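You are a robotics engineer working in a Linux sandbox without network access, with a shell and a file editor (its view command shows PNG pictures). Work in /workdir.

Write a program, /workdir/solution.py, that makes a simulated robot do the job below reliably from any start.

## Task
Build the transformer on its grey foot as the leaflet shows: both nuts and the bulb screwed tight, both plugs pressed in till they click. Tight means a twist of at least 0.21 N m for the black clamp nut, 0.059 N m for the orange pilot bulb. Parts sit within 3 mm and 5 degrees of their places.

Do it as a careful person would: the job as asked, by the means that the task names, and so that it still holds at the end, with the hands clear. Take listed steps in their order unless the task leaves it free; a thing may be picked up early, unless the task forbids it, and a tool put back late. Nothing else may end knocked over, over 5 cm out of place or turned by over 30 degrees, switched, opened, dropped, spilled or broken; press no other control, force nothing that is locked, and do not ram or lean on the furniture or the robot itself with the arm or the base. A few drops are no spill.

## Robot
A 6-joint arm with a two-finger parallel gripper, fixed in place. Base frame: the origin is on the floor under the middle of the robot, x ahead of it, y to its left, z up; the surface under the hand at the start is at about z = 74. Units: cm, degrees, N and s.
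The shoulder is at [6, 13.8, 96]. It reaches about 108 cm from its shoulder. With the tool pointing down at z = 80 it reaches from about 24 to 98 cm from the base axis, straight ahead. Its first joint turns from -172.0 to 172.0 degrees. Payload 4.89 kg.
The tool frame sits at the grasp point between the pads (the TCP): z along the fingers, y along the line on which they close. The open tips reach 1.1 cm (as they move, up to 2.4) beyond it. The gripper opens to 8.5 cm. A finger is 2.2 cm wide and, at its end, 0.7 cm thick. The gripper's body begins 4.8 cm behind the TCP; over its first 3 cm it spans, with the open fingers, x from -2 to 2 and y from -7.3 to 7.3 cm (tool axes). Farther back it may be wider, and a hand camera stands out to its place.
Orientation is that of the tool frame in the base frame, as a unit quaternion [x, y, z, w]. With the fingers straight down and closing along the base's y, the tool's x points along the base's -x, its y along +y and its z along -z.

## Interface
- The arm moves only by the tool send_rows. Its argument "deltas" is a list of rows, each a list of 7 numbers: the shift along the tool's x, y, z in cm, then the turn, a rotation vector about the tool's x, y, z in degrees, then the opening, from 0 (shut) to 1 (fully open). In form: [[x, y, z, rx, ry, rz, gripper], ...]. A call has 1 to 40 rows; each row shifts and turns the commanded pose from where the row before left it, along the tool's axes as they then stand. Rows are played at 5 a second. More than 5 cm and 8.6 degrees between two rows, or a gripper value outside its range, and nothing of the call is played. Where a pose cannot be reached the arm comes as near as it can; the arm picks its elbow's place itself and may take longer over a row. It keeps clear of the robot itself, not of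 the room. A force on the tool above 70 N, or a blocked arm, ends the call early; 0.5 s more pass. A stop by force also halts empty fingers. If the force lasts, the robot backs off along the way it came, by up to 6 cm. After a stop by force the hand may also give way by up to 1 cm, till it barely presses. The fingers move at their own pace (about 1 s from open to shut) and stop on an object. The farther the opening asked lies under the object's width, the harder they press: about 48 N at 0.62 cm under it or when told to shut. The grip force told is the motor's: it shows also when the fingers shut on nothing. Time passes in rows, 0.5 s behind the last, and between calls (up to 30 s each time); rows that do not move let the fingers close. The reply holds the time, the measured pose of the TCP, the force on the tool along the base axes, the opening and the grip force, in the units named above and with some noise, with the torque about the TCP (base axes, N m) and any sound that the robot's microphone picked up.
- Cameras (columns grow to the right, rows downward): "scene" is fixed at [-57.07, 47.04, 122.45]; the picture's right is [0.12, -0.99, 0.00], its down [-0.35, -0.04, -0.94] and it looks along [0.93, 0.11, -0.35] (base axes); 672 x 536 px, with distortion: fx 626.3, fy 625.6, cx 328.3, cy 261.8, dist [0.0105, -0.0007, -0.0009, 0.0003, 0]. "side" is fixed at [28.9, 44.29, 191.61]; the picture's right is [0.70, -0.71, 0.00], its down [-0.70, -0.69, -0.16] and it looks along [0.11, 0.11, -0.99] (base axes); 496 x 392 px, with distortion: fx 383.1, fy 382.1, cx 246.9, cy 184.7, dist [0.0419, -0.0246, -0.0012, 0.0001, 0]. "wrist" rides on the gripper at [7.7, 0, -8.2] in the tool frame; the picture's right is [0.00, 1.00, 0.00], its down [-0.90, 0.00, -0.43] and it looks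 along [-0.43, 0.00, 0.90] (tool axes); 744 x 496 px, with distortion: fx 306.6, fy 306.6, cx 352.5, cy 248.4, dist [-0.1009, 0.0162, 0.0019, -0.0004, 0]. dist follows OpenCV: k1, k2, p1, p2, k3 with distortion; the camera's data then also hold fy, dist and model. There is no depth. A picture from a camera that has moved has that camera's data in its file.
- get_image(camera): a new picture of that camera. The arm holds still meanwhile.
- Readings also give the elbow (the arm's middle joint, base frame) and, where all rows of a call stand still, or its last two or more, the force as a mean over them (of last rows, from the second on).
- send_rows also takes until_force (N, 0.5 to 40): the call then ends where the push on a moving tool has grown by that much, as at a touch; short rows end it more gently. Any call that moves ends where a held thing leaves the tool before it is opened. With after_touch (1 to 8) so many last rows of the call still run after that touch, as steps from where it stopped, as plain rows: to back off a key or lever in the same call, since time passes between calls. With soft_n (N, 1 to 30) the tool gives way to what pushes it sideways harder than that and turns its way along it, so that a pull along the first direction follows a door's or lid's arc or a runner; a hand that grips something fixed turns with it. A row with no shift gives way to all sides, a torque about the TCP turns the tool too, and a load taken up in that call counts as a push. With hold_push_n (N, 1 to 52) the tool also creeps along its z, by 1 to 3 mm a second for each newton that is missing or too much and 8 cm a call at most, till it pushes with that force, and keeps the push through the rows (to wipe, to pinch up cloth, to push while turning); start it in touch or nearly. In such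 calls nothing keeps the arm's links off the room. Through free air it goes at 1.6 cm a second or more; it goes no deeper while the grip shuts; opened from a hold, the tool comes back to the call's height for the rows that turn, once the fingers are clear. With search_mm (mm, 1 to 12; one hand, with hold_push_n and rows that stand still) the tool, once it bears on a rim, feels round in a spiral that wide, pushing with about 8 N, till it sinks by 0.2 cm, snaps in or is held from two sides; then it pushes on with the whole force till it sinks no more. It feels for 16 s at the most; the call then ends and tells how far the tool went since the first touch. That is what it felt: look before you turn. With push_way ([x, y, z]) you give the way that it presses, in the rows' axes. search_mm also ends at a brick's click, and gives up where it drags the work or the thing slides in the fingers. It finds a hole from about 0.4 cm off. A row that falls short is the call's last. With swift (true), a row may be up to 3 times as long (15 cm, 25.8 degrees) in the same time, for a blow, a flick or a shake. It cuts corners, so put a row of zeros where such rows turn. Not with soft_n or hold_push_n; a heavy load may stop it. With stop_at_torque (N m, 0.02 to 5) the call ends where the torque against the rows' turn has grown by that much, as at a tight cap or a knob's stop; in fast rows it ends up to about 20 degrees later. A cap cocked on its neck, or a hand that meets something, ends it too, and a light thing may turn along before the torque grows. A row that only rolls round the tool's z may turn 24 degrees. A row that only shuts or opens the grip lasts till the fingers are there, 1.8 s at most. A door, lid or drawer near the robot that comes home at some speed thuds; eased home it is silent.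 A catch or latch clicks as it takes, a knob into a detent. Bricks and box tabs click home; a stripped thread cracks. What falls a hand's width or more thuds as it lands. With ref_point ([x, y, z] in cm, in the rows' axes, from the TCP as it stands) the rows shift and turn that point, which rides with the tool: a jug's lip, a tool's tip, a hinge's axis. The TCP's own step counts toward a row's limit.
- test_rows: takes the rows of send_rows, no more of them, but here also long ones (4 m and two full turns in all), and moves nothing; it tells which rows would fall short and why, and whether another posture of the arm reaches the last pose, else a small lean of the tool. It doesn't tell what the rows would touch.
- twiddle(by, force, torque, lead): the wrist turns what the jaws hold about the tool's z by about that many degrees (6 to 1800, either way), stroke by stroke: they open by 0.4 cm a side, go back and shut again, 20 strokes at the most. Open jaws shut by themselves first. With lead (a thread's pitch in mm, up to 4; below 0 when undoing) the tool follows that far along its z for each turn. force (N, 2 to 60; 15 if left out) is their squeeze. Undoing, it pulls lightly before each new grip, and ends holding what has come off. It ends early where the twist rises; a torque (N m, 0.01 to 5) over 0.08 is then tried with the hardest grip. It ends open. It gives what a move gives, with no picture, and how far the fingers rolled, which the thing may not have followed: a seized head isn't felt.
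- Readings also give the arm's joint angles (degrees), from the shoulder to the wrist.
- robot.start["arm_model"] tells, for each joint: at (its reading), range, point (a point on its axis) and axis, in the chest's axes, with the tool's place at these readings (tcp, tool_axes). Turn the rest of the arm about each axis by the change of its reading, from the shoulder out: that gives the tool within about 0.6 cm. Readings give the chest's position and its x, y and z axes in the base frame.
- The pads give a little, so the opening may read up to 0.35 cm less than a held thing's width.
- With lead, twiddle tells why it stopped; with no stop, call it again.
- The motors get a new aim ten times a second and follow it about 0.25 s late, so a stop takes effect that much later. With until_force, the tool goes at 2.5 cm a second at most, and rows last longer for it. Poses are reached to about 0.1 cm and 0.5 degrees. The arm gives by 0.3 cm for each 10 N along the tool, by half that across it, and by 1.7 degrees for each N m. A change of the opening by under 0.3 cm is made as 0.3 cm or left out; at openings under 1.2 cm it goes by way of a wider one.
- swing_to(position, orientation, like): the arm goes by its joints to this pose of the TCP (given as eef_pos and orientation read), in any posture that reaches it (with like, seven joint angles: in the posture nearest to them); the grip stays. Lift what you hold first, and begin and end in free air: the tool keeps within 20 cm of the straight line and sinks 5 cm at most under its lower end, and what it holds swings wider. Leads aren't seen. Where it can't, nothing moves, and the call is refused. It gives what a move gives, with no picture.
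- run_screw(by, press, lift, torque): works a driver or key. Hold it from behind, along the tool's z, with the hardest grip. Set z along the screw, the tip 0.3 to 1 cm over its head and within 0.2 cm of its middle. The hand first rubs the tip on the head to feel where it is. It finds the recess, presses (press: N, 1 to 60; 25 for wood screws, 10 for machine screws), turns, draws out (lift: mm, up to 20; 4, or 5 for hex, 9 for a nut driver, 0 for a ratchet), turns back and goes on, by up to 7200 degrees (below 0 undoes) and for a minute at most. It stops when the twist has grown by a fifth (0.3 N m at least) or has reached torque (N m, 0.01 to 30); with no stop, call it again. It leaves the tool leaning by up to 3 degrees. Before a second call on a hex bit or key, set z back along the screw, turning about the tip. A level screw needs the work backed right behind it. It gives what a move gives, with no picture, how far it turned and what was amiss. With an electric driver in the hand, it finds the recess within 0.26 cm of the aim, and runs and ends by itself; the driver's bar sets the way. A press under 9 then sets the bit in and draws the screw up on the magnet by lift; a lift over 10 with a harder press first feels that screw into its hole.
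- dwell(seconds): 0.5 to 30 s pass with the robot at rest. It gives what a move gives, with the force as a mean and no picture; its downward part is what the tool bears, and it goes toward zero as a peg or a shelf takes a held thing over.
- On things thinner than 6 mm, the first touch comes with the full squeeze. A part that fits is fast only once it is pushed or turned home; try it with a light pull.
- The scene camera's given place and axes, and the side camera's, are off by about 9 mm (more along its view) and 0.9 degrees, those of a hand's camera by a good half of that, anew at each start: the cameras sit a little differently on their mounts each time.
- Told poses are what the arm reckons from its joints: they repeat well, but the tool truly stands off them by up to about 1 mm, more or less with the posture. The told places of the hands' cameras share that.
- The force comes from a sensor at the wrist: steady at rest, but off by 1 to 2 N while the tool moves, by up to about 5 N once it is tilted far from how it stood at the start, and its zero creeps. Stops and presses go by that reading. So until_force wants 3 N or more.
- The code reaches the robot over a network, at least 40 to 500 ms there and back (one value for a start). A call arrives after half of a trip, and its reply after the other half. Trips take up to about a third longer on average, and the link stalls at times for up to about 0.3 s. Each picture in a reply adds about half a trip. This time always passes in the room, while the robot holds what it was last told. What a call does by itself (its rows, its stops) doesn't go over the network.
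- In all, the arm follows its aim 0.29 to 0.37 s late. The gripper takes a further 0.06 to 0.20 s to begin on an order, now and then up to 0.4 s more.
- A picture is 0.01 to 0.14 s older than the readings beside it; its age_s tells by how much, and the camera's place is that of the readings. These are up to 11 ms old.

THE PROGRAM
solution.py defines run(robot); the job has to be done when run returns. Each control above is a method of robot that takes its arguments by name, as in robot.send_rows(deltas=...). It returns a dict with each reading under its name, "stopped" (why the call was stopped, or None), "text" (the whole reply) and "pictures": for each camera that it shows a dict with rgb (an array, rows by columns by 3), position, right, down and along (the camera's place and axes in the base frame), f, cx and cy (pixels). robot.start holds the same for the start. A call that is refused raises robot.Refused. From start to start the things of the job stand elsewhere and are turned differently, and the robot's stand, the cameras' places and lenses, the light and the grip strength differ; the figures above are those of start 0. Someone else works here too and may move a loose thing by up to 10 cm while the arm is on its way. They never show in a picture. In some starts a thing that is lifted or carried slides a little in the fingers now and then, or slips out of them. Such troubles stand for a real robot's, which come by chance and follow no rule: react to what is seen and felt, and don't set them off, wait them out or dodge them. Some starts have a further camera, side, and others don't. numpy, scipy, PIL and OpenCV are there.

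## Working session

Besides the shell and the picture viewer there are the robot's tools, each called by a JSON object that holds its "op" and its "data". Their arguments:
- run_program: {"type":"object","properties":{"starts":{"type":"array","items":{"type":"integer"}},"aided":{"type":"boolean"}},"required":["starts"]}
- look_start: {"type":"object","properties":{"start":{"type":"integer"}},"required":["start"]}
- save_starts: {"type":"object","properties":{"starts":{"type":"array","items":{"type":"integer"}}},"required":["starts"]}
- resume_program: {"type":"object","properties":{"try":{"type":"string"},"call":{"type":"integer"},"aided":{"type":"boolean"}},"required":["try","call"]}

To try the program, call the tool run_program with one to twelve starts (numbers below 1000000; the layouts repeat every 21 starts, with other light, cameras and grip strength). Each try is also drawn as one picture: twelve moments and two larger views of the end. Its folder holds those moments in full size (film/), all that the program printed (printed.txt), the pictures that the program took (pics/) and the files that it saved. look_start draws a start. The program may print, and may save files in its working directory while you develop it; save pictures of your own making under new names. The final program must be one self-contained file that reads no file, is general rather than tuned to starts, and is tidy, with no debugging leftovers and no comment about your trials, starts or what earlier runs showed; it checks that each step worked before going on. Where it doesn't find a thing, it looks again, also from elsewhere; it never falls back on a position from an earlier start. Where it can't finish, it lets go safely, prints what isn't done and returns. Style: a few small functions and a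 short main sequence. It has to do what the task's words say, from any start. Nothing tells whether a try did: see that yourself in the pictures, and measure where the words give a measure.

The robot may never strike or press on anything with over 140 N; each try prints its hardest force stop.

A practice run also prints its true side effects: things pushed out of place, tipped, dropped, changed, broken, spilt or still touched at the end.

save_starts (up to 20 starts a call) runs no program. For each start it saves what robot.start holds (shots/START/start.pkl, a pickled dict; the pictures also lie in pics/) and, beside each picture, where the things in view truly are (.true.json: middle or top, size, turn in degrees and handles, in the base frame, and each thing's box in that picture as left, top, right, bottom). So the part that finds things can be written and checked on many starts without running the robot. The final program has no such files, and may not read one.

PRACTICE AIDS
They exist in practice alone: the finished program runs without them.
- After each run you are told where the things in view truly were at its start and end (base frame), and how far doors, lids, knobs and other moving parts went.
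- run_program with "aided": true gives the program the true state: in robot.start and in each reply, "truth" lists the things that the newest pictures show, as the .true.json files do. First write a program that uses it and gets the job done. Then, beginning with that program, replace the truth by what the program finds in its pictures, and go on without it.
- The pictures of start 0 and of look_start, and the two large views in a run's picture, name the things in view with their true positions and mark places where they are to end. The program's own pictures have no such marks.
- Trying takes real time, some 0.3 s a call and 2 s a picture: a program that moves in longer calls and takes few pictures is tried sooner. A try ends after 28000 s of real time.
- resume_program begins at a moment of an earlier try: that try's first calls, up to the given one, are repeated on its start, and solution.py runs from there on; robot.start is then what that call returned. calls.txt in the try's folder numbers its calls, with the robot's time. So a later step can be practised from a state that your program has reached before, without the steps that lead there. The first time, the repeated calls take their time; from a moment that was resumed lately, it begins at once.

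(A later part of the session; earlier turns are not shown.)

View /workdir/v/a.png

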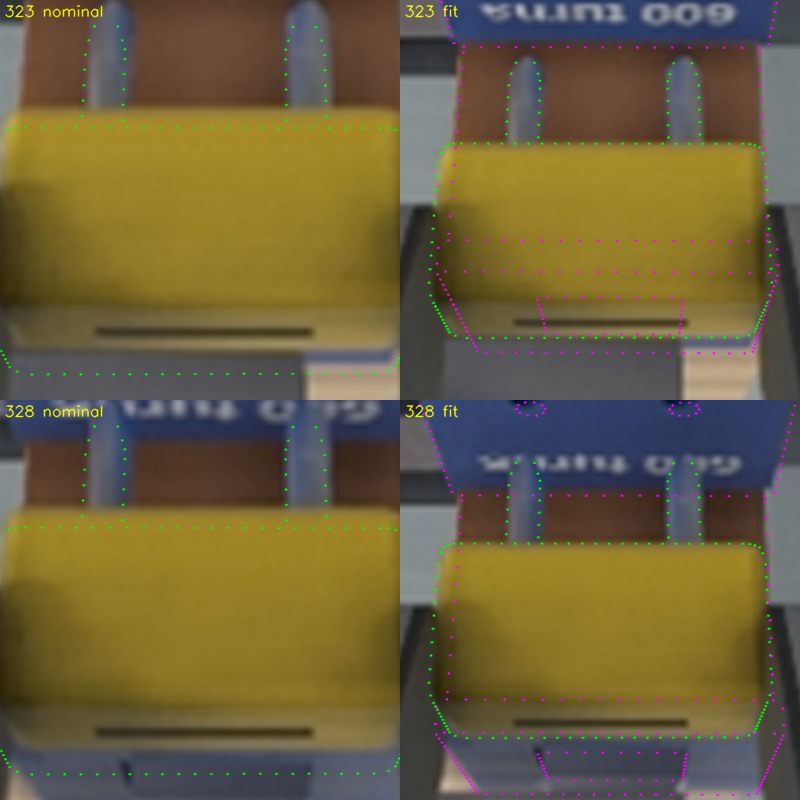

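```bash
cd /workdir; ls; ls src dev; wc -l src/* solution.py; cat header.txt 2>/dev/null | head -50
```

```text
build.py
dev
pics
runs
shots
solution.py
src
start0
truth.py
v
dev:
__pycache__
b_board.py
b_foot.py
b_parts.py
bundle.py
calib.py
cfg.py
close.pkl
collect.py
colours.py
data.py
devrun.py
dims.py
ed.py
exp.py
exp1.py
final.py
firsts.pkl
fl.py
found.pkl
kin.py
leaf.py
lg.sh
logged.py
look.py
m1.py
m2.pkl
m2.py
m3.pkl
m3.py
m4.pkl
m4.py
m5.py
m6.py
m7.py
measure.py
mkworlds.py
old_d_fit.py.txt
old_f_world_drag.py.txt
plantest.py
rebuild.py
replay.py
show.py
show2.py
show_close.py
show_found.py
sim.py
simple.py
sum.py
t.py
t1.py
t2.py
t_big.py
t_cal.py
t_close.py
t_drag.py
t_held.py
t_parts.py
t_votes.py
t_wall.py
why.py
why2.py
world.py
worlds.pkl

src:
__pycache__
a_geometry.py
b_shapes.py
c_parts.py
d_fit.py
e_arm.py
f_world.py
g_find.py
h_cell.py
header.txt
i_job.py
      0 src/__pycache__
     87 src/a_geometry.py
    152 src/b_shapes.py
    107 src/c_parts.py
    134 src/d_fit.py
    122 src/e_arm.py
    234 src/f_world.py
    241 src/g_find.py
    248 src/h_cell.py
      5 src/header.txt
    422 src/i_job.py
   1734 solution.py
   3486 totalwc: src/__pycache__: Is a directory
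```

```bash
cd /workdir; cat src/header.txt src/a_geometry.py src/b_shapes.py src/c_parts.py
```

```text
"""Builds the transformer on its foot.

The hand's camera finds the foot, the boards and the parts by matching their shapes to its pictures. Each part is
gripped, measured in the fingers, set into its seat by sight and feel, pressed or screwed home, and then checked.
"""
import bisect
import heapq
import itertools
from contextlib import suppress
from dataclasses import dataclass
from functools import lru_cache

import cv2
import numpy as np
from scipy import ndimage
from scipy.optimize import least_squares
from scipy.sparse.csgraph import dijkstra
from scipy.spatial import ConvexHull, cKDTree
from scipy.spatial.transform import Rotation

# ---------------------------------------------------------------- geometry (cm, degrees, 4 x 4 poses)

BENCH = 74.0
UP = np.array([0.0, 0.0, 1.0])
CHANCE = np.random.default_rng(1)


class Trouble(Exception):
    """A step did not work out."""


def unit(v):
    v = np.asarray(v, float)
    return v / np.maximum(np.linalg.norm(v, axis=-1, keepdims=True), 1e-9)


def dot(a, b):
    return (a * b).sum(-1, keepdims=True)


def pose(place=(0, 0, 0), axes=np.eye(3)):
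    T = np.eye(4)
    T[:3, :3], T[:3, 3] = axes, place
    return T


def shift(x=0.0, y=0.0, z=0.0):
    return pose((x, y, z))


def turn(x=0.0, y=0.0, z=0.0):
    return pose(axes=cv2.Rodrigues(np.radians([x, y, z]))[0])


def inv(T):
    return np.linalg.inv(T)


def apply(T, points):
    return np.asarray(points) @ T[:3, :3].T + T[:3, 3]


def moved(T, by):
    """The pose T shifted along the base axes."""
    return pose(T[:3, 3] + by, T[:3, :3])


def turn_between(A, B):
    """Rotation vector from A to B, in A's axes."""
    return np.degrees(Rotation.from_matrix(A[:3, :3].T @ B[:3, :3]).as_rotvec())


def gap(A, B):
    """Distance and angle between two poses."""
    return np.linalg.norm(A[:3, 3] - B[:3, 3]), np.linalg.norm(turn_between(A, B))


def blend(A, B, share):
    return moved(A @ turn(*turn_between(A, B) * share), (B[:3, 3] - A[:3, 3]) * share)


def heading(degrees):
    return np.array([np.cos(np.radians(degrees)), np.sin(np.radians(degrees)), 0.0])


def bearing(v):
    return np.degrees(np.arctan2(v[1], v[0]))


def slant(v):
    """Angle of a direction from straight up."""
    return np.degrees(np.arccos(np.clip(unit(v)[..., 2], -1, 1)))
from a_geometry import *

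# ---------------------------------------------------------------- shapes: unions of convex solids


def block(x, y, z, bevel=0.0):
    """Corners of a box; each extent is a half width or a (from, to) pair."""
    spans = np.array([(-e, e) if np.isscalar(e) else e for e in (x, y, z)], float)
    signs = np.array(list(itertools.product((-1, 1), repeat=3)))
    inner = spans.mean(1) + signs * (np.ptp(spans, axis=1) / 2 - bevel)
    if not bevel:
        return inner
    ways = unit([w for w in itertools.product((0, 1), repeat=3) if any(w)])
    return (inner[:, None] + bevel * signs[:, None] * ways).reshape(-1, 3)


def ring(radius, z, x=0.0, y=0.0, sides=16):
    return np.array([radius * heading((i + 0.5) * 360 / sides) + (x, y, z) for i in range(sides)])


def lathe(*profile, **where):
    """Corners of a round solid from (radius, z) pairs."""
    return np.vstack([ring(radius, z, **where) for radius, z in profile])


def frame(outer, hole, z):
    """Four boxes around a rectangular hole; outer and hole are (x from, x to, y from, y to)."""
    (a, b, c, d), (e, f, g, h) = outer, hole
    return [block((a, b), (c, g), z), block((a, b), (h, d), z), block((a, e), (g, h), z), block((f, b), (g, h), z)]


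def spaced(a, b, step):
    count = max(1, round(np.linalg.norm(b - a) / step))
    return a + (b - a) * ((np.arange(count) + 0.5) / count)[:, None]


class Body:
    """Convex solids, for tests of depth and of sight."""

    def __init__(self, solids):
        self.hulls = [ConvexHull(corners) for corners in solids]
        planes = [np.unique(hull.equations.round(5), axis=0) for hull in self.hulls]
        self.first = np.cumsum([0] + [len(p) for p in planes[:-1]])
        self.planes = np.vstack(planes).astype(np.float32)
        self.corners = np.vstack([hull.points[hull.vertices] for hull in self.hulls])
        self.middle = (self.corners.min(0) + self.corners.max(0)) / 2
        self.half = np.ptp(self.corners, axis=0) / 2
        self.radius = np.linalg.norm(self.corners - self.middle, axis=1).max()

    def heights(self, points):
        return points.astype(np.float32) @ self.planes[:, :3].T + self.planes[:, 3]

    def distance(self, points):
        """Roughly how far each point lies outside (below 0: inside)."""
        return np.maximum.reduceat(self.heights(points), self.first, axis=-1).min(-1)

    def hides(self, points, eye, grown=-0.01):
        """Whether the body stands between each point and the eye."""
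        start, end = self.heights(points) - grown, self.heights(eye) - grown
        crossing = start / np.where(start == end, 1e-9, start - end)
        enter = np.maximum.reduceat(np.where(start > 0, np.where(end > 0, 2, crossing), 0), self.first, axis=1)
        leave = np.minimum.reduceat(np.where((end > 0) & (start <= 0), crossing, 1), self.first, axis=1)
        return (enter < leave).any(1)


class Shape(Body):
    """A body with what a camera sees of it: points on its edges and coloured points on its skin."""

    def __init__(self, solids, rims=(), step=0.25, crease=53):
        super().__init__([corners for _, corners in solids])
        edges = [e for hull in self.hulls for e in self.hull_edges(hull, step)]
        edges = np.array(edges)
        edges = [*edges[self.exposed(edges)]]
        for corners, normal in rims:
            for a, b in zip(corners, np.roll(corners, 1, axis=0)):
                edges += [(p, unit(b - a), normal, normal) for p in spaced(a, b, step)]
        self.edge, self.along, self.left, self.right = np.array(edges, float).transpose(1, 0, 2)
        bend = (self.left * self.right).sum(1)
        self.sharp = (bend < np.cos(np.radians(crease))) | (bend > 0.9999)
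        skin = [(p, normal, colour) for hull, (colour, _) in zip(self.hulls, solids)
                for p, normal in self.hull_skin(hull, 2 * step)]
        points, normals, colours = map(np.array, zip(*skin))
        outside = self.distance(points + 0.05 * normals) > 0
        self.skin, self.normal, self.colour = points[outside], normals[outside], colours[outside]

    @staticmethod
    def hull_edges(hull, step):
        for i, others in enumerate(hull.neighbors):
            for k, j in enumerate(others):
                left, right = hull.equations[[i, j], :3]
                if i < j and left @ right < 0.9998:
                    a, b = hull.points[np.delete(hull.simplices[i], k)]
                    if np.linalg.norm(b - a) > 0.4 * step:
                        yield from ((p, unit(b - a), left, right) for p in spaced(a, b, step))

    @staticmethod
    def hull_skin(hull, step):
        triangles = hull.points[hull.simplices]
        areas = np.linalg.norm(np.cross(*(triangles[:, 1:] - triangles[:, :1]).transpose(1, 0, 2)), axis=1) / 2
        count = int(hull.area / step ** 2) + 1
        which = np.searchsorted(np.cumsum(areas), (np.arange(count) + 0.5) / count * areas.sum())
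        u, v = (np.arange(count) * [[0.7548777], [0.5698403]] + 0.3) % 1
        shares = np.array([1 - np.sqrt(u), np.sqrt(u) * (1 - v), np.sqrt(u) * v]).T
        return zip((triangles[which] * shares[..., None]).sum(1), hull.equations[which, :3])

    def exposed(self, edges):
        """Leaves out edges that are buried or that only seam two flush solids."""
        points, along, left, _ = edges.transpose(1, 0, 2)
        probes = [points + 0.03 * (c * left + s * np.cross(along, left))
                  for c, s, _ in map(heading, np.arange(2.5, 360, 5))]
        inside = sum(self.distance(p) < 0 for p in probes)
        return (inside != 36) & (inside < 70)

    def outline(self, eye):
        """Indices of the edge points that show from the eye, given in the shape's axes."""
        sight = unit(eye - self.edge)
        left, right = (sight * self.left).sum(1), (sight * self.right).sum(1)
        facing = np.where(self.sharp, np.maximum(left, right) > 0.1, left * right < 0)
        chosen = np.flatnonzero(facing)
        return chosen[~self.hides(self.edge[chosen] + 0.03 * unit(self.left + self.right)[chosen], eye)]

    def face(self, eye):
        """Indices of the skin points that show from the eye."""
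        chosen = np.flatnonzero((unit(eye - self.skin) * self.normal).sum(1) > 0.2)
        return chosen[~self.hides(self.skin[chosen] + 0.03 * self.normal[chosen], eye)]


def finger_drop(width):
    """How much farther than when open the finger tips reach at this opening."""
    return np.sqrt(5.715 ** 2 - (width / 2 - 0.49) ** 2) - 4.304


def hand_solids(width):
    """The gripper and its camera in the tool's axes; the first two solids are the finger tips."""
    y, z = width / 2, finger_drop(width) * 0.94
    swing = np.radians(41.1) - np.arcsin((y - 0.49) / 5.715)
    knuckle = (3.06 + 3.18 * np.cos(swing - 0.13), -8.34 + 3.18 * np.sin(swing - 0.13))

    def link(half, *joints):
        return np.array([(x, a + 0.62 * c, b + 0.62 * s) for a, b in joints for x in (-half, half)
                         for c, s, _ in map(heading, range(0, 360, 60))])

    finger = [np.vstack([block(1.1, (y, y + 0.72), (z - 2.65, z + 1.1)), block(0.8, (y, y + 1.3), (z - 2.65, z - 1.4))]),
              link(1.35, (y + 0.8, z - 3.2), (y + 2.5, z - 4.04)),
              link(1.95, (1.27, -7.69), (y + 0.8, z - 3.38)),
              link(1.35, (y + 2.5, z - 4.04), knuckle, (3.06, -8.34))]
    camera = apply(shift(7.7, 0, -8.2) @ turn(y=-25.5), block(1.5, 1.5, (-3.2, -0.2)))
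    return [*(solid * (1, side, 1) for solid in finger for side in (1, -1)),
            np.vstack([block(2.0, 2.2, (-7.8, -4.8)), block(2.0, 3.7, (-8.5, -7.0))]),
            np.vstack([block(2.0, 3.7, (-8.5, -7.4)), lathe((3.9, -9.6), (3.9, -20), sides=12)]),
            block((-5.9, -3), 1.8, (-12.3, -8.0)),
            np.vstack([camera, block((3, 4), 0.7, (-13, -11.5))])]
from b_shapes import *

# ---------------------------------------------------------------- the kit

X, Y = np.eye(3)[:2]
POST, SLOT = 8.2, 1.0
GLASS = 2.2     # the middle of the bulb's glass, over its foot
STANDS = (-7.5, -11.5), (0.5, -11.5), (7.5, -6)


@dataclass(eq=False)
class Thing:
    name: str
    shape: Shape
    twins: tuple = (np.eye(4),)     # turns that leave it looking the same
    rests: tuple = (UP,)            # its directions that may point up when it lies loose, the usual one first
    grips: tuple = ()               # (point, closing direction, width)
    base: "Thing" = None            # what it is built onto
    seat: np.ndarray = None         # its pose on the base
    entry: float = 0.0              # how far it slides down into the seat
    lean: float = 25.0              # how far the hand may lean at the seat
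    play: float = 0.24              # how far beside its place it may show once it is seated
    rise: float = 0.0               # how far over its seat it stands before it is pressed or screwed home
    torque: float = 0.0             # N m at which it counts as tight
    pinch: float = 0.0              # the height on it of the finger tips that screw it
    squeeze: float = 9.0            # how far under its width the fingers are told to go
    stands: tuple = ()              # its poses in the wooden stands of the right board
    pose: np.ndarray = None
    moving: bool = False
    built: bool = False
    failures: int = 0
    missed: tuple = ()              # places of the tool from which it could not be gripped

    @property
    def middle(self):
        return apply(self.pose, self.shape.middle)


def spins(count, flip=False):
    return tuple(turn(z=i * 360 / count) @ turn(x=x) for x in (0, 180)[:1 + flip] for i in range(count))


def foot_shape():
    walls = frame((-6, 6, -5.4, 3.6), (-4.53, 4.53, SLOT - 1.03, SLOT + 1.03), (1.8, 3.75))
    posts = [lathe(*profile, x=x, y=SLOT) for x in (-POST, POST)
             for profile in (((0.8, 1.8), (0.8, 12.2)), ((0.4, 12.2), (0.4, 14.48), (0.28, 14.6)))]
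    return Shape([("grey", s) for s in (block(11, 6.5, (0, 1.8), 0.4), *walls)] + [("iron", s) for s in posts], step=0.4)


def core_shape():
    leg = np.vstack([block((2.5, 4.5), 1, (2, 7.6)), block((2.66, 4.34), 0.84, (2, 7.8))])
    return Shape([("iron", s) for s in (block(4.5, 1, (0, 2)), leg, leg * (-1, 1, 1))], crease=35)


def coil_shape(colour):
    layers = (colour, 2.3, (0, 0.44)), ("copper", 2.19, (0.44, 4.76)), (colour, 2.3, (4.76, 5.2))
    solids = [(c, s) for c, half, z in layers for s in frame((-half, half) * 2, (-1.05, 1.05) * 2, z)]
    return Shape(solids + [(colour, block(2.3, (-6.2, -2.3), (0, 1.8)))],
                 rims=[(ring(0.19, 1.8, x, -5, sides=10), UP) for x in (-0.95, 0.95)])


def plug_shape(colour, *more, rims=()):
    pins = [("steel", lathe((0.19, 0), (0.19, -1.1), (0.09, -1.4), x=x, sides=12)) for x in (-0.95, 0.95)]
    return Shape([(colour, block(1.8, 0.91, (0, 1.81), 0.17)), *pins, *more], rims, step=0.15)


def make_kit():
    """The foot and its parts in the order of the leaflet."""
    foot = Thing("foot", foot_shape(), built=True)
    core = Thing("core", core_shape(), spins(2), (UP, Y, X), [((3.5, 0, 6.6), Y, 2), ((3.5, 0, 6.2), X, 2), ((0, 0, 1), Y, 2)],
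                 foot, shift(0, SLOT, 1.8), 1.95)
    blue, red = (Thing(colour + " coil", coil_shape(colour), rests=(UP, X, -X, -Y, -UP), base=core, seat=shift(x, 0, 2), entry=5.8,
                       grips=[((0, 0, 3.8), X, 4.6), ((0, 0, 3.8), Y, 4.6), ((0, 0, 1.4), X, 4.6)])
                 for colour, x in (("blue", -3.5), ("red", 3.5)))
    yoke = Thing("yoke", Shape([("iron", block(4.5, 1, 1))]), [t @ turn(x=x) for t in spins(2, True) for x in (0, 90)],
                 (UP, X), [((0, 0, 0), Y, 2)], core, shift(z=8.8))
    lips = [block(1.79, (1.07, 1.59), (0.05, 0.8)) * (1, side, 1) for side in (-1, 1)]
    saddle = Thing("saddle", Shape([("black", s) for s in (block(1.79, 1.59, (0.8, 1.33)), *lips)], step=0.2), spins(2),
                   (UP, X, Y, -UP), [((0, 0, 0.7), Y, 3.2), ((0, 0, 0.7), X, 3.6)], yoke, shift(z=0.2), 0.8, squeeze=0.35)
    holes = [(ring(0.42, 0.5 * side, x), side * UP) for x in (-POST, POST) for side in (-1, 1)]
    bar = Thing("bar", Shape([("steel", block(9.7, 1.21, 0.5))], holes, step=0.3), spins(2, True), (UP, Y),
                [((0, 0, 0), Y, 2.4)], foot, shift(0, SLOT, 12.7), 2.4)
    knob = Shape([("black", lathe((1.5, -0.45), (1.5, 0.8), sides=12)), ("black", lathe((0.9, -0.8), (0.9, -0.45)))],
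                 [(ring(0.41, 0.8 * side), side * UP) for side in (-1, 1)], step=0.2)
    nuts = [Thing("nut", knob, spins(12), (UP, X, -UP), [((0, 0, 0), Y, 2.9), ((0, 0, 0), heading(75), 3)],
                  foot, shift(x, SLOT, 14), 1.4, 40, 0.4, rise=0.76, torque=0.21, pinch=-0.45)
            for x in (-POST, POST)]
    socket = plug_shape("white", ("brass", lathe((0.8, 1.8), (0.8, 2.8))), rims=[(ring(0.5, 2.8), UP)])
    plug, holder = (Thing(name, shape, spins(2), (Y, X, -UP), [((0, 0, 0.9), X, 3.6), ((0, 0, 0.9), Y, 1.8)],
                          coil, shift(0, -5, 1.8), 1.4, 62, 0.5, rise=0.58, stands=[shift(*at, 2.5) for at in STANDS[:2]])
                    for name, shape, coil in (("plug", plug_shape("yellow"), blue), ("holder", socket, red)))
    glass = lathe((0.48, 1.25), (0.905, 1.71), (0.905, 2.7), (0.67, 3.29), (0.27, 3.55))
    bulb = Thing("bulb", Shape([("steel", lathe((0.37, 0.02), (0.45, 0.14), (0.45, 1.25))), ("orange", glass)], step=0.15),
                 spins(24), (X,), [*(((0, 0, z), X, 1.8) for z in (GLASS, 2.6, 1.75)), ((0, 0, 1.775), UP, 3.55)],
                 holder, shift(z=1.8), 1.03, 62, 0.5, rise=0.5, torque=0.059, pinch=2.05, squeeze=0.28,
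                 stands=[shift(*STANDS[2], 0.9)])
    return foot, [core, blue, red, yoke, saddle, bar, *nuts, plug, holder, bulb]


def make_boards():
    """The left and the right board with what is fixed on them."""
    plank = block(12.5, 16, (0, 0.9))
    rests = [block((x - 0.3, x + 0.3), (10, 14), (0.9, 1.7)) for x in (-5.4, 5.4)]
    stands = [block((x - w, x + w), (y - 1.1, y + 1.1), (0.9, top)) for (x, y), w, top in zip(STANDS, (2, 2, 1.1), (2.5, 2.5, 2))]
    holes = [ring(0.26, 2.5, x + side, y, sides=10) for x, y in STANDS[:2] for side in (-0.95, 0.95)] + [ring(0.5, 2, *STANDS[2])]
    return [Thing("board", Shape([("wood", s) for s in (plank, *rests)], step=0.6)),
            Thing("board", Shape([("wood", s) for s in (plank, *stands)], [(hole, UP) for hole in holes], step=0.4))]
```

```bash
cd /workdir; cat src/d_fit.py src/e_arm.py
```

```text
from c_parts import *

# ---------------------------------------------------------------- pictures, and poses fitted to their edges

MOUNT = shift(7.7, 0, -8.2) @ turn(y=-25.5) @ turn(z=90)


@lru_cache(None)
def hand_body(width):
    return Body(hand_solids(width)[:9])


def sample(image, at, how=cv2.INTER_LINEAR):
    """The image's values at rows of pixel places; 0 outside."""
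    return cv2.remap(image, at.astype(np.float32), None, how)


def camera_pose(picture):
    return pose(picture["position"], Rotation.from_matrix(np.array([picture[a] for a in ("right", "down", "along")]).T).as_matrix())


class View:
    """A picture freed of its distortion."""

    def __init__(self, picture, tool, width, fix=np.eye(4)):
        self.pose = camera_pose(picture) @ fix
        self.tool, self.hand = tool, (hand_body(round(width, 1)), tool)
        rows, columns = picture["rgb"].shape[:2]
        self.f, self.centre = picture["f"], np.array([picture["cx"] + 40, picture["cy"] + 20])
        lens = np.array([[self.f, 0, picture["cx"]], [0, picture.get("fy", self.f), picture["cy"]], [0, 0, 1]])
        ideal = np.array([[self.f, 0, self.centre[0]], [0, self.f, self.centre[1]], [0, 0, 1]])
        x, y = cv2.initUndistortRectifyMap(lens, np.array(picture.get("dist", np.zeros(5)), float), None, ideal,
                                           (columns + 80, rows + 40), cv2.CV_32FC1)
        self.rgb = cv2.remap(np.ascontiguousarray(picture["rgb"]), x, y, cv2.INTER_CUBIC, borderMode=cv2.BORDER_REPLICATE)
        self.valid = np.uint8((x > 2) & (x < columns - 3) & (y > 2) & (y < rows - 3))
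        smooth = cv2.GaussianBlur(np.sqrt(self.rgb + np.float32(8)), (0, 0), 0.7)
        self.dx, self.dy = cv2.Sobel(smooth, -1, 1, 0, scale=1 / 8), cv2.Sobel(smooth, -1, 0, 1, scale=1 / 8)

    @property
    def eye(self):
        return self.pose[:3, 3]

    def pixels(self, points):
        seen = (points - self.eye) @ self.pose[:3, :3]
        return seen[..., :2] / np.maximum(seen[..., 2:], 1e-3) * self.f + self.centre

    def paint(self, mask, corners):
        """Clears the mask where a convex solid covers it."""
        depth = (corners - self.eye) @ self.pose[:3, 2] - 1
        near, far = corners[depth <= 0], corners[depth > 0]
        if len(far):
            cuts = far[:, None] + (near - far[:, None]) * (depth[depth > 0, None] / np.subtract.outer(depth[depth > 0], depth[depth <= 0]))[..., None]
            cv2.fillConvexPoly(mask, cv2.convexHull(np.int32(self.pixels(np.vstack([far, *cuts])))), 0)

    def shows(self, points, blockers=()):
        """Which points lie in the picture with nothing in front of them."""
        shown = sample(self.valid, self.pixels(points)[None], cv2.INTER_NEAREST)[0] > 0
        for (body, T), grown in ((self.hand, 0.12), *((blocker, -0.02) for blocker in blockers)):
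            if shown.any():
                shown[shown] = ~body.hides(apply(inv(T), points[shown]), apply(inv(T), self.eye), grown)
        return shown

    def nearest_edges(self, at, normals, reach):
        """How far along each normal an edge lies, in pixels, and how distinct it is."""
        steps = np.arange(-reach - 0.5, reach + 0.6, 0.5)
        line = at[:, None] + steps[:, None] * normals[:, None]
        sideways = normals[:, None, ::-1] * (1, -1)
        slope = sum(sample(self.dx, line + k * sideways) * normals[:, None, :1]
                    + sample(self.dy, line + k * sideways) * normals[:, None, 1:] for k in (-1, 0, 1))
        slope = np.linalg.norm(slope / 3, axis=2)
        before, here, after = slope[:, :-2], slope[:, 1:-1], slope[:, 2:]
        merit = np.where((here >= before) & (here > after), np.sqrt(here) * np.exp(-0.5 * (steps[1:-1] / reach) ** 2), 0)
        best = np.arange(len(at)), merit.argmax(1)
        offset = steps[1:-1][best[1]] + 0.25 * (before - after)[best] / np.minimum((before - 2 * here + after)[best], -1e-6)
        return np.where(merit[best] > 0, [offset, np.clip((here[best] - 0.06) / 0.2, 0, 1)], 0)


def edge_terms(shape, T, view, reach, blockers):
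    """A shape's visible edge points, how their misses change as they move, the misses, and their weights."""
    chosen = shape.outline(apply(inv(T), view.eye))
    chosen = chosen[view.shows(apply(T, shape.edge[chosen]), blockers)] if len(chosen) else chosen
    if not len(chosen):
        return np.zeros((0, 3)), np.zeros((0, 3)), np.zeros(0), np.zeros(0)
    points = apply(T, shape.edge[chosen])
    at = view.pixels(points)
    normals = unit(view.pixels(points + 0.01 * shape.along[chosen] @ T[:3, :3].T) - at)[:, ::-1] * (1, -1)
    slopes = np.stack([dot(view.pixels(points + 0.01 * axis) - at, normals)[:, 0] / 0.01 for axis in np.eye(3)], 1)
    return points, slopes, *view.nearest_edges(at, normals, reach)


def leverage(points, slopes, T):
    """How the misses change as the points shift along and turn about the axes of T."""
    return np.c_[slopes @ T[:3, :3], np.radians(np.cross(points - T[:3, 3], slopes)) @ T[:3, :3]]


def nudge(x):
    return shift(*x[:3]) @ turn(*x[3:])


def fit(shape, guess, views, spread, blockers=(), reaches=(5, 3, 2, 1.5), axes=np.eye(3), slack=np.full(6, 1e-6)):
    """Draws a pose onto the edges in the views.

    spread tells how far it may stray from the guess along and about the axes, slack how far the camera may
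    be off its place. Gives the pose, the share of its edges that were found, and the camera's correction.
    """
    pivot, x = pose(apply(guess, shape.middle), axes), np.zeros(12)
    stiffness = np.r_[spread, slack] ** -2.0
    T, cameras = guess, [view.pose for view in views]
    for reach in reaches:
        terms = [edge_terms(shape, T, view, reach, blockers) for view in views]
        J = np.vstack([np.c_[leverage(points, slopes, pivot), -leverage(points, slopes, view.pose)]
                       for (points, slopes, _, _), view in zip(terms, views)])
        misses, weights = (np.concatenate([term[i] for term in terms]) for i in (2, 3))
        step = np.zeros(12)
        for _ in range(6):
            trust = weights / (1 + ((misses - J @ step) / (0.25 * reach + 0.1)) ** 2)
            step = np.linalg.solve(J.T * trust @ J + np.diag(stiffness), J.T @ (trust * misses) - stiffness * x)
        x += step
        T = pivot @ nudge(x[:6]) @ inv(pivot) @ guess
        for view, camera in zip(views, cameras):
            view.pose = camera @ nudge(x[6:])
    return T, (weights * (np.abs(misses - J @ step) < 1)).sum() / (len(weights) + 5), nudge(x[6:])


def best_fit(shape, guesses, views, spread, blockers, axes=np.eye(3), reaches=(6, 4, 3, 2, 1.5)):
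    """The pose that fits best, and its share of edges; among about equal ones, that nearest to the first guess."""
    middle = shift(*shape.middle)
    fits = [fit(shape, T, views, spread, blockers, reaches, axes)[:2] for T in guesses]
    return max(fits, key=lambda found: found[1] - np.dot(gap(found[0] @ middle, guesses[0] @ middle), (0.25, 0.012)) / shape.radius)


def around(T, step):
    """A pose and its eight neighbours in the ground plane."""
    return [T @ shift(x, y) for x in (0, -step, step) for y in (0, -step, step)]
from d_fit import *

# ---------------------------------------------------------------- the arm

SHOULDER = np.array([6.0, 0.0, 96.0])
UPPER_ARM, FOREARM, WRIST = 42.5, 39.2, (13.35, 10.0, 24.2)
LOWEST, HIGHEST = np.array([[-100, -90, 1, -60, 15, -168], [118, 105, 156, 265, 165, 168]])
BALLS = np.array([7.5] * 2 + [4.8] * 19)
OPEN, BENT = 8.52, 11.0      # the full opening, and the least bend that plans leave in the elbow


def upright_plane(q1):
    """Directions along and across the plane in which the arm works."""
    c, s, o = np.cos(q1), np.sin(q1), np.zeros_like(q1)
    return np.concatenate([c, s, o], -1), np.concatenate([-s, c, o], -1)


def joints_for(tools):
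    """Joint angles for tool poses; the elbow reads 0 where the arm is too short."""
    x, z, wrist = tools[..., :3, 0], tools[..., :3, 2], tools[..., :3, 3] - WRIST[2] * tools[..., :3, 2] - SHOULDER
    east, north = wrist[..., :1], wrist[..., 1:2]
    q1 = np.arctan2(north, east) - np.arcsin(np.minimum(WRIST[0] / np.hypot(east, north), 1))
    ahead, across = upright_plane(q1)
    link = unit(np.cross(z, across))
    far, high = (dot(wrist - WRIST[1] * link, axis) for axis in (ahead, UP))
    q3 = np.arccos(np.clip((far ** 2 + high ** 2 - UPPER_ARM ** 2 - FOREARM ** 2) / (2 * UPPER_ARM * FOREARM), -1, 1))
    q2 = np.arctan2(far, high) - np.arctan2(FOREARM * np.sin(q3), UPPER_ARM + FOREARM * np.cos(q3))
    q4 = q2 + q3 + np.arctan2(dot(link, UP), dot(link, ahead))
    q6 = np.arctan2(dot(x, np.cross(link, z)), -dot(x, link))
    return np.degrees(np.concatenate([q1, q2, q3, q4, np.arccos(np.clip(dot(z, across), -1, 1)), q6], -1))


def posture(joints):
    """Tool poses for rows of joint angles, and the middles of balls that cover the arm."""
    q1, q2, q3, q4, q5, q6 = np.radians(joints).T[..., None]
    ahead, across = upright_plane(q1)
    elbow = SHOULDER + UPPER_ARM * (np.sin(q2) * ahead + np.cos(q2) * UP)
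    end = elbow + FOREARM * (np.sin(q2 + q3) * ahead + np.cos(q2 + q3) * UP)
    link = np.cos(q4 - q2 - q3) * ahead + np.sin(q4 - q2 - q3) * UP
    wrist = end + WRIST[0] * across + WRIST[1] * link
    z = np.cos(q5) * across + np.sin(q5) * np.cross(across, link)
    x = np.sin(q6) * np.cross(link, z) - np.cos(q6) * link
    tools = np.tile(np.eye(4), (len(x), 1, 1))
    tools[:, :3] = np.stack([x, np.cross(z, x), z, wrist + WRIST[2] * z], -1)
    balls = [elbow + 13 * across, elbow, *(elbow + (end - elbow) * share for share in np.linspace(0.1, 1, 10)),
             *(end + step * across for step in (-2, 3, 7, 11)), *(wrist - step * link for step in (11, 7, 3, -1)), wrist - 2 * z]
    return tools, np.stack(balls, 1)


def allowed(joints):
    """Within the joints' ranges and clear of the robot's own mast."""
    return ((joints > LOWEST) & (joints < HIGHEST)).all(-1) & (joints[..., 1] > -5 - 0.27 * (102 - joints[..., 0]))


def sweep(a, b):
    """Joint angles in small steps from a to b."""
    return np.linspace(a, b, 2 + int(np.max(np.abs(b - a) / (2, 2, 3, 4, 4, 8))))


class Arm:
    def __init__(self, robot):
        self.robot, self.reading, self.opening = robot, robot.start, OPEN
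        self.error, self.mounts, self.idle_force = np.eye(4), [], 0

    @property
    def told(self):
        return pose(self.reading["eef_pos"], Rotation.from_quat(self.reading["orientation"]).as_matrix())

    @property
    def pose(self):
        return self.told @ self.error

    def picture(self):
        """A picture of the hand's camera. From here on the tool's pose is reckoned so that it agrees with the camera's."""
        picture = self.robot.get_image(camera="wrist")["pictures"]["wrist"]
        self.mounts.append(inv(self.told) @ camera_pose(picture))
        self.error = self.mounts[-1] @ inv(np.mean(self.mounts[:20], axis=0))
        self.idle_force = self.reading["ft_force"][2]       # pictures are taken in free air
        return picture

    @property
    def width(self):
        return self.reading["gripper_width"]

    def grips(self):
        return self.width > 1 and self.reading["grip_force"] > 5

    def call(self, control, **arguments):
        try:
            self.reading = getattr(self.robot, control)(**arguments)
        except self.robot.Refused as refusal:
            raise Trouble(f"the robot refused a call: {refusal}") from refusal
        return self.reading

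    def rows(self, start, poses, pace=1.0):
        """Rows through the poses; at pace 1 they are as long as the robot takes them."""
        poses = [start, *poses]
        lengths = [np.max(np.divide(gap(a, b), (4.6 * pace, 8 * pace))) + 1e-6 for a, b in zip(poses, poses[1:])]
        marks = np.cumsum([0, *lengths])
        places = np.interp(np.linspace(0, marks[-1], int(marks[-1]) + 2), marks, range(len(poses)))
        path = [blend(poses[int(p)], poses[min(int(p) + 1, len(poses) - 1)], p % 1) for p in places]
        return [[*(inv(a) @ b)[:3, 3], *turn_between(a, b)] for a, b in zip(path, path[1:])]

    def play(self, rows, **options):
        """Sends rows; tells whether all of them ran."""
        for i in range(0, len(rows), 40):
            deltas = [[*map(float, row), float(np.clip(self.opening / OPEN, 0, 1))] for row in rows[i:i + 40]]
            reading = self.call("send_rows", deltas=deltas, **options)
            if reading["stopped"] or any(key.startswith("out of reach") for key in reading):
                return False
        return True

    def move(self, *poses, pace=1.0, rest=1, **options):
        return self.play(self.rows(self.pose, poses, pace) + [[0] * 6] * rest, **options)

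    def go(self, *poses, **options):
        if not self.move(*poses, **options):
            raise Trouble(f"the arm stopped on its way: {self.reading['stopped'] or 'out of reach'}")

    def set_fingers(self, opening):
        self.opening = opening
        self.play([[0] * 6] * 2)
```

```bash
cd /workdir; cat src/f_world.py
```

```text
from e_arm import *

# ---------------------------------------------------------------- free space and plans

WALLS = [block((-150, 150), (12, 30), (0, 120)), block((64.5, 90), (-120, 30), (0, 120)),
         block((-150, 150), (-25.5, 30), (63.5, 120)), block((-150, 150), (9, 30), (50, 120)),
         block((-150, 150), (-200, -66), (-3, -1))]
PROP = np.array([(x, y, z) for x in (-21, 21) for y, z in ((-9.65, 0), (4.4, 26.5), (9.7, 0))])
ROOM = Body([*WALLS, PROP])                             # walls, cupboard, floor and leaflet, in the leaflet's axes
TIGHT_ROOM = Body([*WALLS, PROP * (0.87, 1, 1)])        # the same where the leaflet's edge may be brushed
APPROACH, MOST_LEAN = 5.0, 68


@lru_cache(None)
def hand_points(width):
    """Points on the hand at this opening, each with the room it needs."""
    points = []
    for i, corners in enumerate(hand_solids(width)):
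        hull, (step, room) = ConvexHull(corners), ((0.8, 0.12), (1.3, 0.35), (1.9, 0.8))[(i > 1) + (i > 7)]
        points += [(*p, room) for p, _ in Shape.hull_skin(hull, step)] + [(*p, room) for p in corners[hull.vertices]]
        if i < 2:
            points += [(*e[0], room) for e in Shape.hull_edges(hull, 0.5)]
    return np.array(points)


def load_points(thing, grasp):
    """Points on a held thing, in the tool's axes, each with the room it needs."""
    points = apply(inv(grasp), np.vstack([thing.shape.corners[::4], thing.shape.edge[::6]]))
    return np.c_[points, np.full(len(points), 0.2)]


def lowest(tools, points):
    return (tools[:, 2, :3] @ points[:, :3].T - points[:, 3]).min(1) + tools[:, 2, 3]


def room_at(places, needs, obstacles):
    spare = np.minimum(places[..., 2] - BENCH - needs, 2)
    needs = np.broadcast_to(needs, spare.shape)
    for body, T in obstacles:
        local = apply(inv(T), places)
        near = (np.abs(local - body.middle) < body.half + 2 + needs[..., None]).all(-1)
        if near.any():
            spare[near] = np.minimum(spare[near], body.distance(local[near]) - needs[near])
    return spare.min(-1)


def room_for(tools, points, obstacles):
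    """The room to spare, up to 2 cm, for the arm and the points that ride with the tool; below 0 out of reach."""
    joints = joints_for(tools)
    spare = np.full(len(tools), -1.0)
    able = allowed(joints) & (np.linalg.norm(tools[:, :2, 3] - SHOULDER[:2], axis=1) > 19)
    if able.any():
        places = points[:, :3] @ tools[able, :3, :3].transpose(0, 2, 1) + tools[able, None, :3, 3]
        spare[able] = np.min([room_at(places, points[:, 3], obstacles), room_at(posture(joints[able])[1], BALLS, obstacles),
                              np.maximum((joints[able, 2] - BENT) / 4, -0.5)], axis=0)
    return spare


def route(start, goal, points, obstacles, floor):
    """Poses of a short free way that keeps above the floor except at its ends; None if there is none."""
    ends = joints_for(np.array([start, goal]))
    steps = [*itertools.product((3, 6, 10, 15, 21), (0,), (0,)), *itertools.product((8, 16), (14,), (-50, 0, 50))]
    above = [moved(T, UP * rise - heading(bearing(T[:3, 3]) + way) * pull) for T in (start, goal) for rise, pull, way in steps]
    upright = [(q1, q2, q3, q2 + q3, 90, q6) for q1, *_, q6 in ends for q2, q3 in ((-2, 108), (-4, 122), (12, 104))]
    stops = np.vstack([joints_for(np.array(above)), upright])
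    stops = np.vstack([ends, stops[room_for(posture(stops)[0], points, obstacles) > 0.5]])
    places = posture(stops)[0][:, :3, 3]
    costs = (np.abs(stops[:, None] - stops) / (4, 5, 8, 8, 8, 8)).max(-1) + np.linalg.norm(places[:, None] - places, axis=2) / 5 + 1
    at_ends = np.clip(room_for(np.array([start, goal]), points, obstacles), -0.9, 0.6)

    @lru_cache(None)
    def leg(i, j):
        tools = posture(sweep(stops[i], stops[j]))[0][1:]
        away = tools[:, None, :3, 3] - places[:2]
        needed = np.minimum((at_ends - 0.05 + 0.2 * np.linalg.norm(away, axis=2)).min(1), 1.5)
        low = (lowest(tools, points) < floor) & (np.linalg.norm(away[..., :2], axis=2).min(1) > 5)
        return None if low.any() or (room_for(tools, points, obstacles) < needed).any() else tools

    while True:
        before, way = dijkstra(costs, indices=0, return_predecessors=True)[1], [1]
        if before[1] < 0:
            return None
        while way[0]:
            way.insert(0, before[way[0]])
        blocked = next((pair for pair in zip(way, way[1:]) if leg(*pair) is None), None)
        if blocked is None:
            return [T for pair in zip(way, way[1:]) for T in leg(*pair)][:-1] + [goal]
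        costs[blocked] = 0


@dataclass(eq=False)
class Grasp:
    pose: np.ndarray        # of the tool, in the thing's axes
    width: float
    opening: float
    cost: float


@lru_cache(None)
def grasps(thing, scant):
    """Ways to hold a thing: from any side of a grip, deep or shallow, the fingers opened wide or barely.

    The scant ones are many more and take it by as little as an edge.
    """
    bites = [(1.1, 0, 0), (0.7, 0, 0.1), (0.4, 0, 0.5), (0, 0, 1.5), (-0.3, 0, 3)]
    bites += [(bite, side * (1.1 - bite), cost) for bite, cost in ((0.55, 0.7), (0.35, 1.4)) for side in (1, -1)]
    angles, twists, spares = np.arange(0, 360, 7.5), (0,), ((1.6, 0), (0.7, 1))
    if scant:
        bites = [(bite, aside, 0) for bite in (0.6, 0, -0.3, -0.6) for aside in (-1, -0.5, 0, 0.5, 1)]
        angles, twists, spares = np.arange(0, 360, 3.75), (0, -7.5, 7.5), ((0.6, 0),)
    pad = np.array(list(itertools.product(np.linspace(-0.95, 0.95, 11), (0,), np.linspace(-2.05, -0.15, 11))))
    dent, found = min(0.2, thing.squeeze / 4), []
    for (rank, (point, closing, width)), twist, angle, side in itertools.product(enumerate(thing.grips), twists, angles, (1, -1)):
        along = X if closing[2] else UP
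        grip = pose(point) @ turn(z=twist) @ pose(axes=np.c_[np.cross(side * closing, along), side * closing, along]) @ turn(y=angle)
        for (bite, aside, cost), (spare, risk) in itertools.product(bites, spares):
            tool, points = grip @ shift(aside, 0, bite - 1.1 - 0.94 * finger_drop(width)), hand_points(width + spare)
            touch = min(np.sum(thing.shape.distance(apply(grip, pad + (aside, y, bite))) < 0) for y in (width / 2 - dent, dent - width / 2))
            if touch >= (7 if scant else 11) and (thing.shape.distance(apply(tool, points[:, :3])) > points[:, 3]).all():
                found.append(Grasp(tool, width, width + spare, cost + risk + (abs(point[0]) + rank + abs(twist)) / 10 + scant * 36 / touch))
    return found


def holds(grasp, places, lean):
    """(cost, index) of the places at which the arm reaches a thing by this grasp within the lean, cheapest first."""
    tools = places @ grasp.pose
    leans = slant(-tools[:, :3, 2])
    if leans.min() > lean:
        return []
    joints = joints_for(tools)
    able = (leans <= lean) & allowed(joints) & (joints[:, 2] > BENT) & (lowest(tools, hand_points(grasp.width)) > BENCH)
    costs = (leans / 45) ** 2 + (joints[:, 5] / 250) ** 2 + (slant(tools[:, :3, 1]) - 90) ** 2 / 400 + 14 / joints[:, 2].clip(1)
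    return sorted((costs[i], i) for i in np.flatnonzero(able))


def hidden(point, tool, obstacles):
    """Whether something stands between the hand's camera and a point."""
    return any(body.hides(apply(inv(T), [point]), apply(inv(T), (tool @ MOUNT)[:3, 3]))[0] for body, T in obstacles)


def plans(thing, starts, goals, lean, obstacles, scant=False):
    """Ways to take a thing from one of the starts to one of the goals, best first: (grasp, start, goal)."""
    places = np.array([T @ twin for T in (*starts, *goals) for twin in thing.twins])
    count = len(thing.twins) * len(starts)

    def drawback(grasp, i):
        tool, middle, lift = places[i] @ grasp.pose, apply(places[i], thing.shape.middle), UP * (2.5 + thing.entry * (i >= count))
        if any(np.linalg.norm(tool[:3, 3] - place) < 0.7 for place in thing.missed):
            return np.inf
        nearing = np.array([tool @ shift(z=-back) for back in (0, 2, APPROACH)])
        for tools, width in ((nearing, grasp.opening), (np.array([tool, moved(tool, lift)]), grasp.width)):
            if room_for(tools, hand_points(width), obstacles).min() < 0:
                return np.inf
        if i < count:
            return 0.5 * hidden(middle, nearing[-1], obstacles)
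        return 1.5 * hidden(middle + lift - 2 * UP, moved(tool, lift - 2 * UP), obstacles)

    queue, rated = [], set()
    for grasp in grasps(thing, scant) if goals else ():
        picks = holds(grasp, places[:count], MOST_LEAN)
        puts = picks and [(2 * cost, count + i) for cost, i in holds(grasp, places[count:], lean)]
        if puts:
            own = grasp.cost + thing.failures * CHANCE.random()
            heapq.heappush(queue, (own + picks[0][0] + puts[0][0], id(grasp), own, grasp, picks, puts))
    while queue and len(rated) < 4000:
        *_, own, grasp, picks, puts = heapq.heappop(queue)
        options = next((options for options in (puts, picks) if (grasp, options[0][1]) not in rated), None)
        if options:
            cost, i = options.pop(0)
            rated.add((grasp, i))
            bisect.insort(options, (cost + drawback(grasp, i), i))
        else:
            yield grasp, places[picks.pop(0)[1]], places[puts[0][1]]
        if picks and picks[0][0] + puts[0][0] < np.inf:
            heapq.heappush(queue, (own + picks[0][0] + puts[0][0], id(grasp), own, grasp, picks, puts))


def detours(thing, spot, goals, obstacles):
    """Ways to put a thing down on the spot so that it can go to a goal from there."""
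    for up in thing.rests:
        places = [resting(thing, up, spot, yaw) for yaw in range(0, 360, 30)]
        onward = {start.tobytes(): start for _, start, _ in itertools.islice(plans(thing, places, goals, thing.lean, obstacles), 40)}
        yield from itertools.islice(plans(thing, [thing.pose], [*onward.values()], MOST_LEAN, obstacles), 4)


def fetches(thing, spot, obstacles):
    """Ways to bring a thing to the spot at all, lying as it best can."""
    for (scant, room), up in itertools.product(((False, ROOM), (True, ROOM), (True, TIGHT_ROOM)), thing.rests):
        places = [resting(thing, up, spot, yaw) for yaw in range(0, 360, 30)]
        yield from itertools.islice(plans(thing, [thing.pose], places, MOST_LEAN, [(room, obstacles[0][1]), *obstacles[1:]], scant), 4)


def resting(thing, up, spot, yaw):
    """The pose of a thing that lies on a spot with this direction of it up."""
    T = turn(z=yaw) @ pose(axes=Rotation.align_vectors([UP], [up])[0].as_matrix())
    middle, lowest = apply(T, thing.shape.middle), apply(T, thing.shape.corners)[:, 2].min()
    return moved(T, spot - np.r_[middle[:2], lowest])


def settled(thing):
    """A thing's pose, laid flat where it differs from that by less than pictures can tell."""
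    ups = np.array([(thing.pose @ twin)[:3, :3] @ up for twin in thing.twins for up in thing.rests])
    up, middle = ups[slant(ups).argmin()], shift(*thing.middle)
    if np.radians(slant(up)) * thing.shape.radius > 0.2 or thing.name == "bulb":
        return thing.pose
    return middle @ turn(*np.degrees(np.cross(up, UP))) @ inv(middle) @ thing.pose


def plane(T, xs, ys):
    """A grid of points in the ground plane of a pose."""
    return apply(T, np.stack(np.meshgrid(xs, ys, 0, indexing="ij"), -1)[:, :, 0])


def free_spot(obstacles, leaflet, near, whim=0):
    """A bare place on the bench within easy reach; whim varies the choice."""
    spots = plane(leaflet, range(-44, 45, 2), range(-52, -20, 2)).reshape(-1, 3) * (1, 1, 0) + BENCH * UP
    corners = [apply(T, body.skin)[:, :2] for body, T in obstacles[1:]]
    room = np.minimum(cKDTree(np.vstack(corners)).query(spots[:, :2])[0], 13) + whim * CHANCE.random(len(spots))
    x, y, _ = (spots - SHOULDER).T
    strain = np.abs(np.hypot(x, y) - 56) / 5 + (np.abs(np.degrees(np.arctan2(y, x)) - 22) - 90).clip(0)
    return spots[np.argmax(room - strain - np.linalg.norm(spots - near, axis=1) / 25)]


def viewpoints(point, distance, here, earlier):
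    """Tool poses from which the hand's camera sees a point; near ones with a fresh line of sight come first."""
    outward, sight = bearing(point - SHOULDER), np.array([-np.sin(np.radians(20)), 0, np.cos(np.radians(20))])
    leans = [(0, 0), (0, -20), *itertools.product((-45, 0, 45), (20, 40))]
    tools = np.array([pose(point) @ turn(z=outward + way) @ turn(y=180 - lean) @ turn(z=roll) @ pose(-MOUNT[:3, 3] - distance * sight)
                      for way, lean in leans for roll in range(0, 360, 30)])
    lines = unit((tools @ MOUNT)[:, :3, 3] - point)
    costs = np.abs(joints_for(tools) - joints_for(here)).max(1) / 100 + (slant(lines) / 45) ** 2 + slant(-tools[:, :3, 2]) / 60
    for view in earlier:
        costs += 4 * np.clip(1 - np.linalg.norm(lines - unit(view.eye - point), axis=1) / 0.6, 0, 1)
    return tools[np.argsort(costs)]
```

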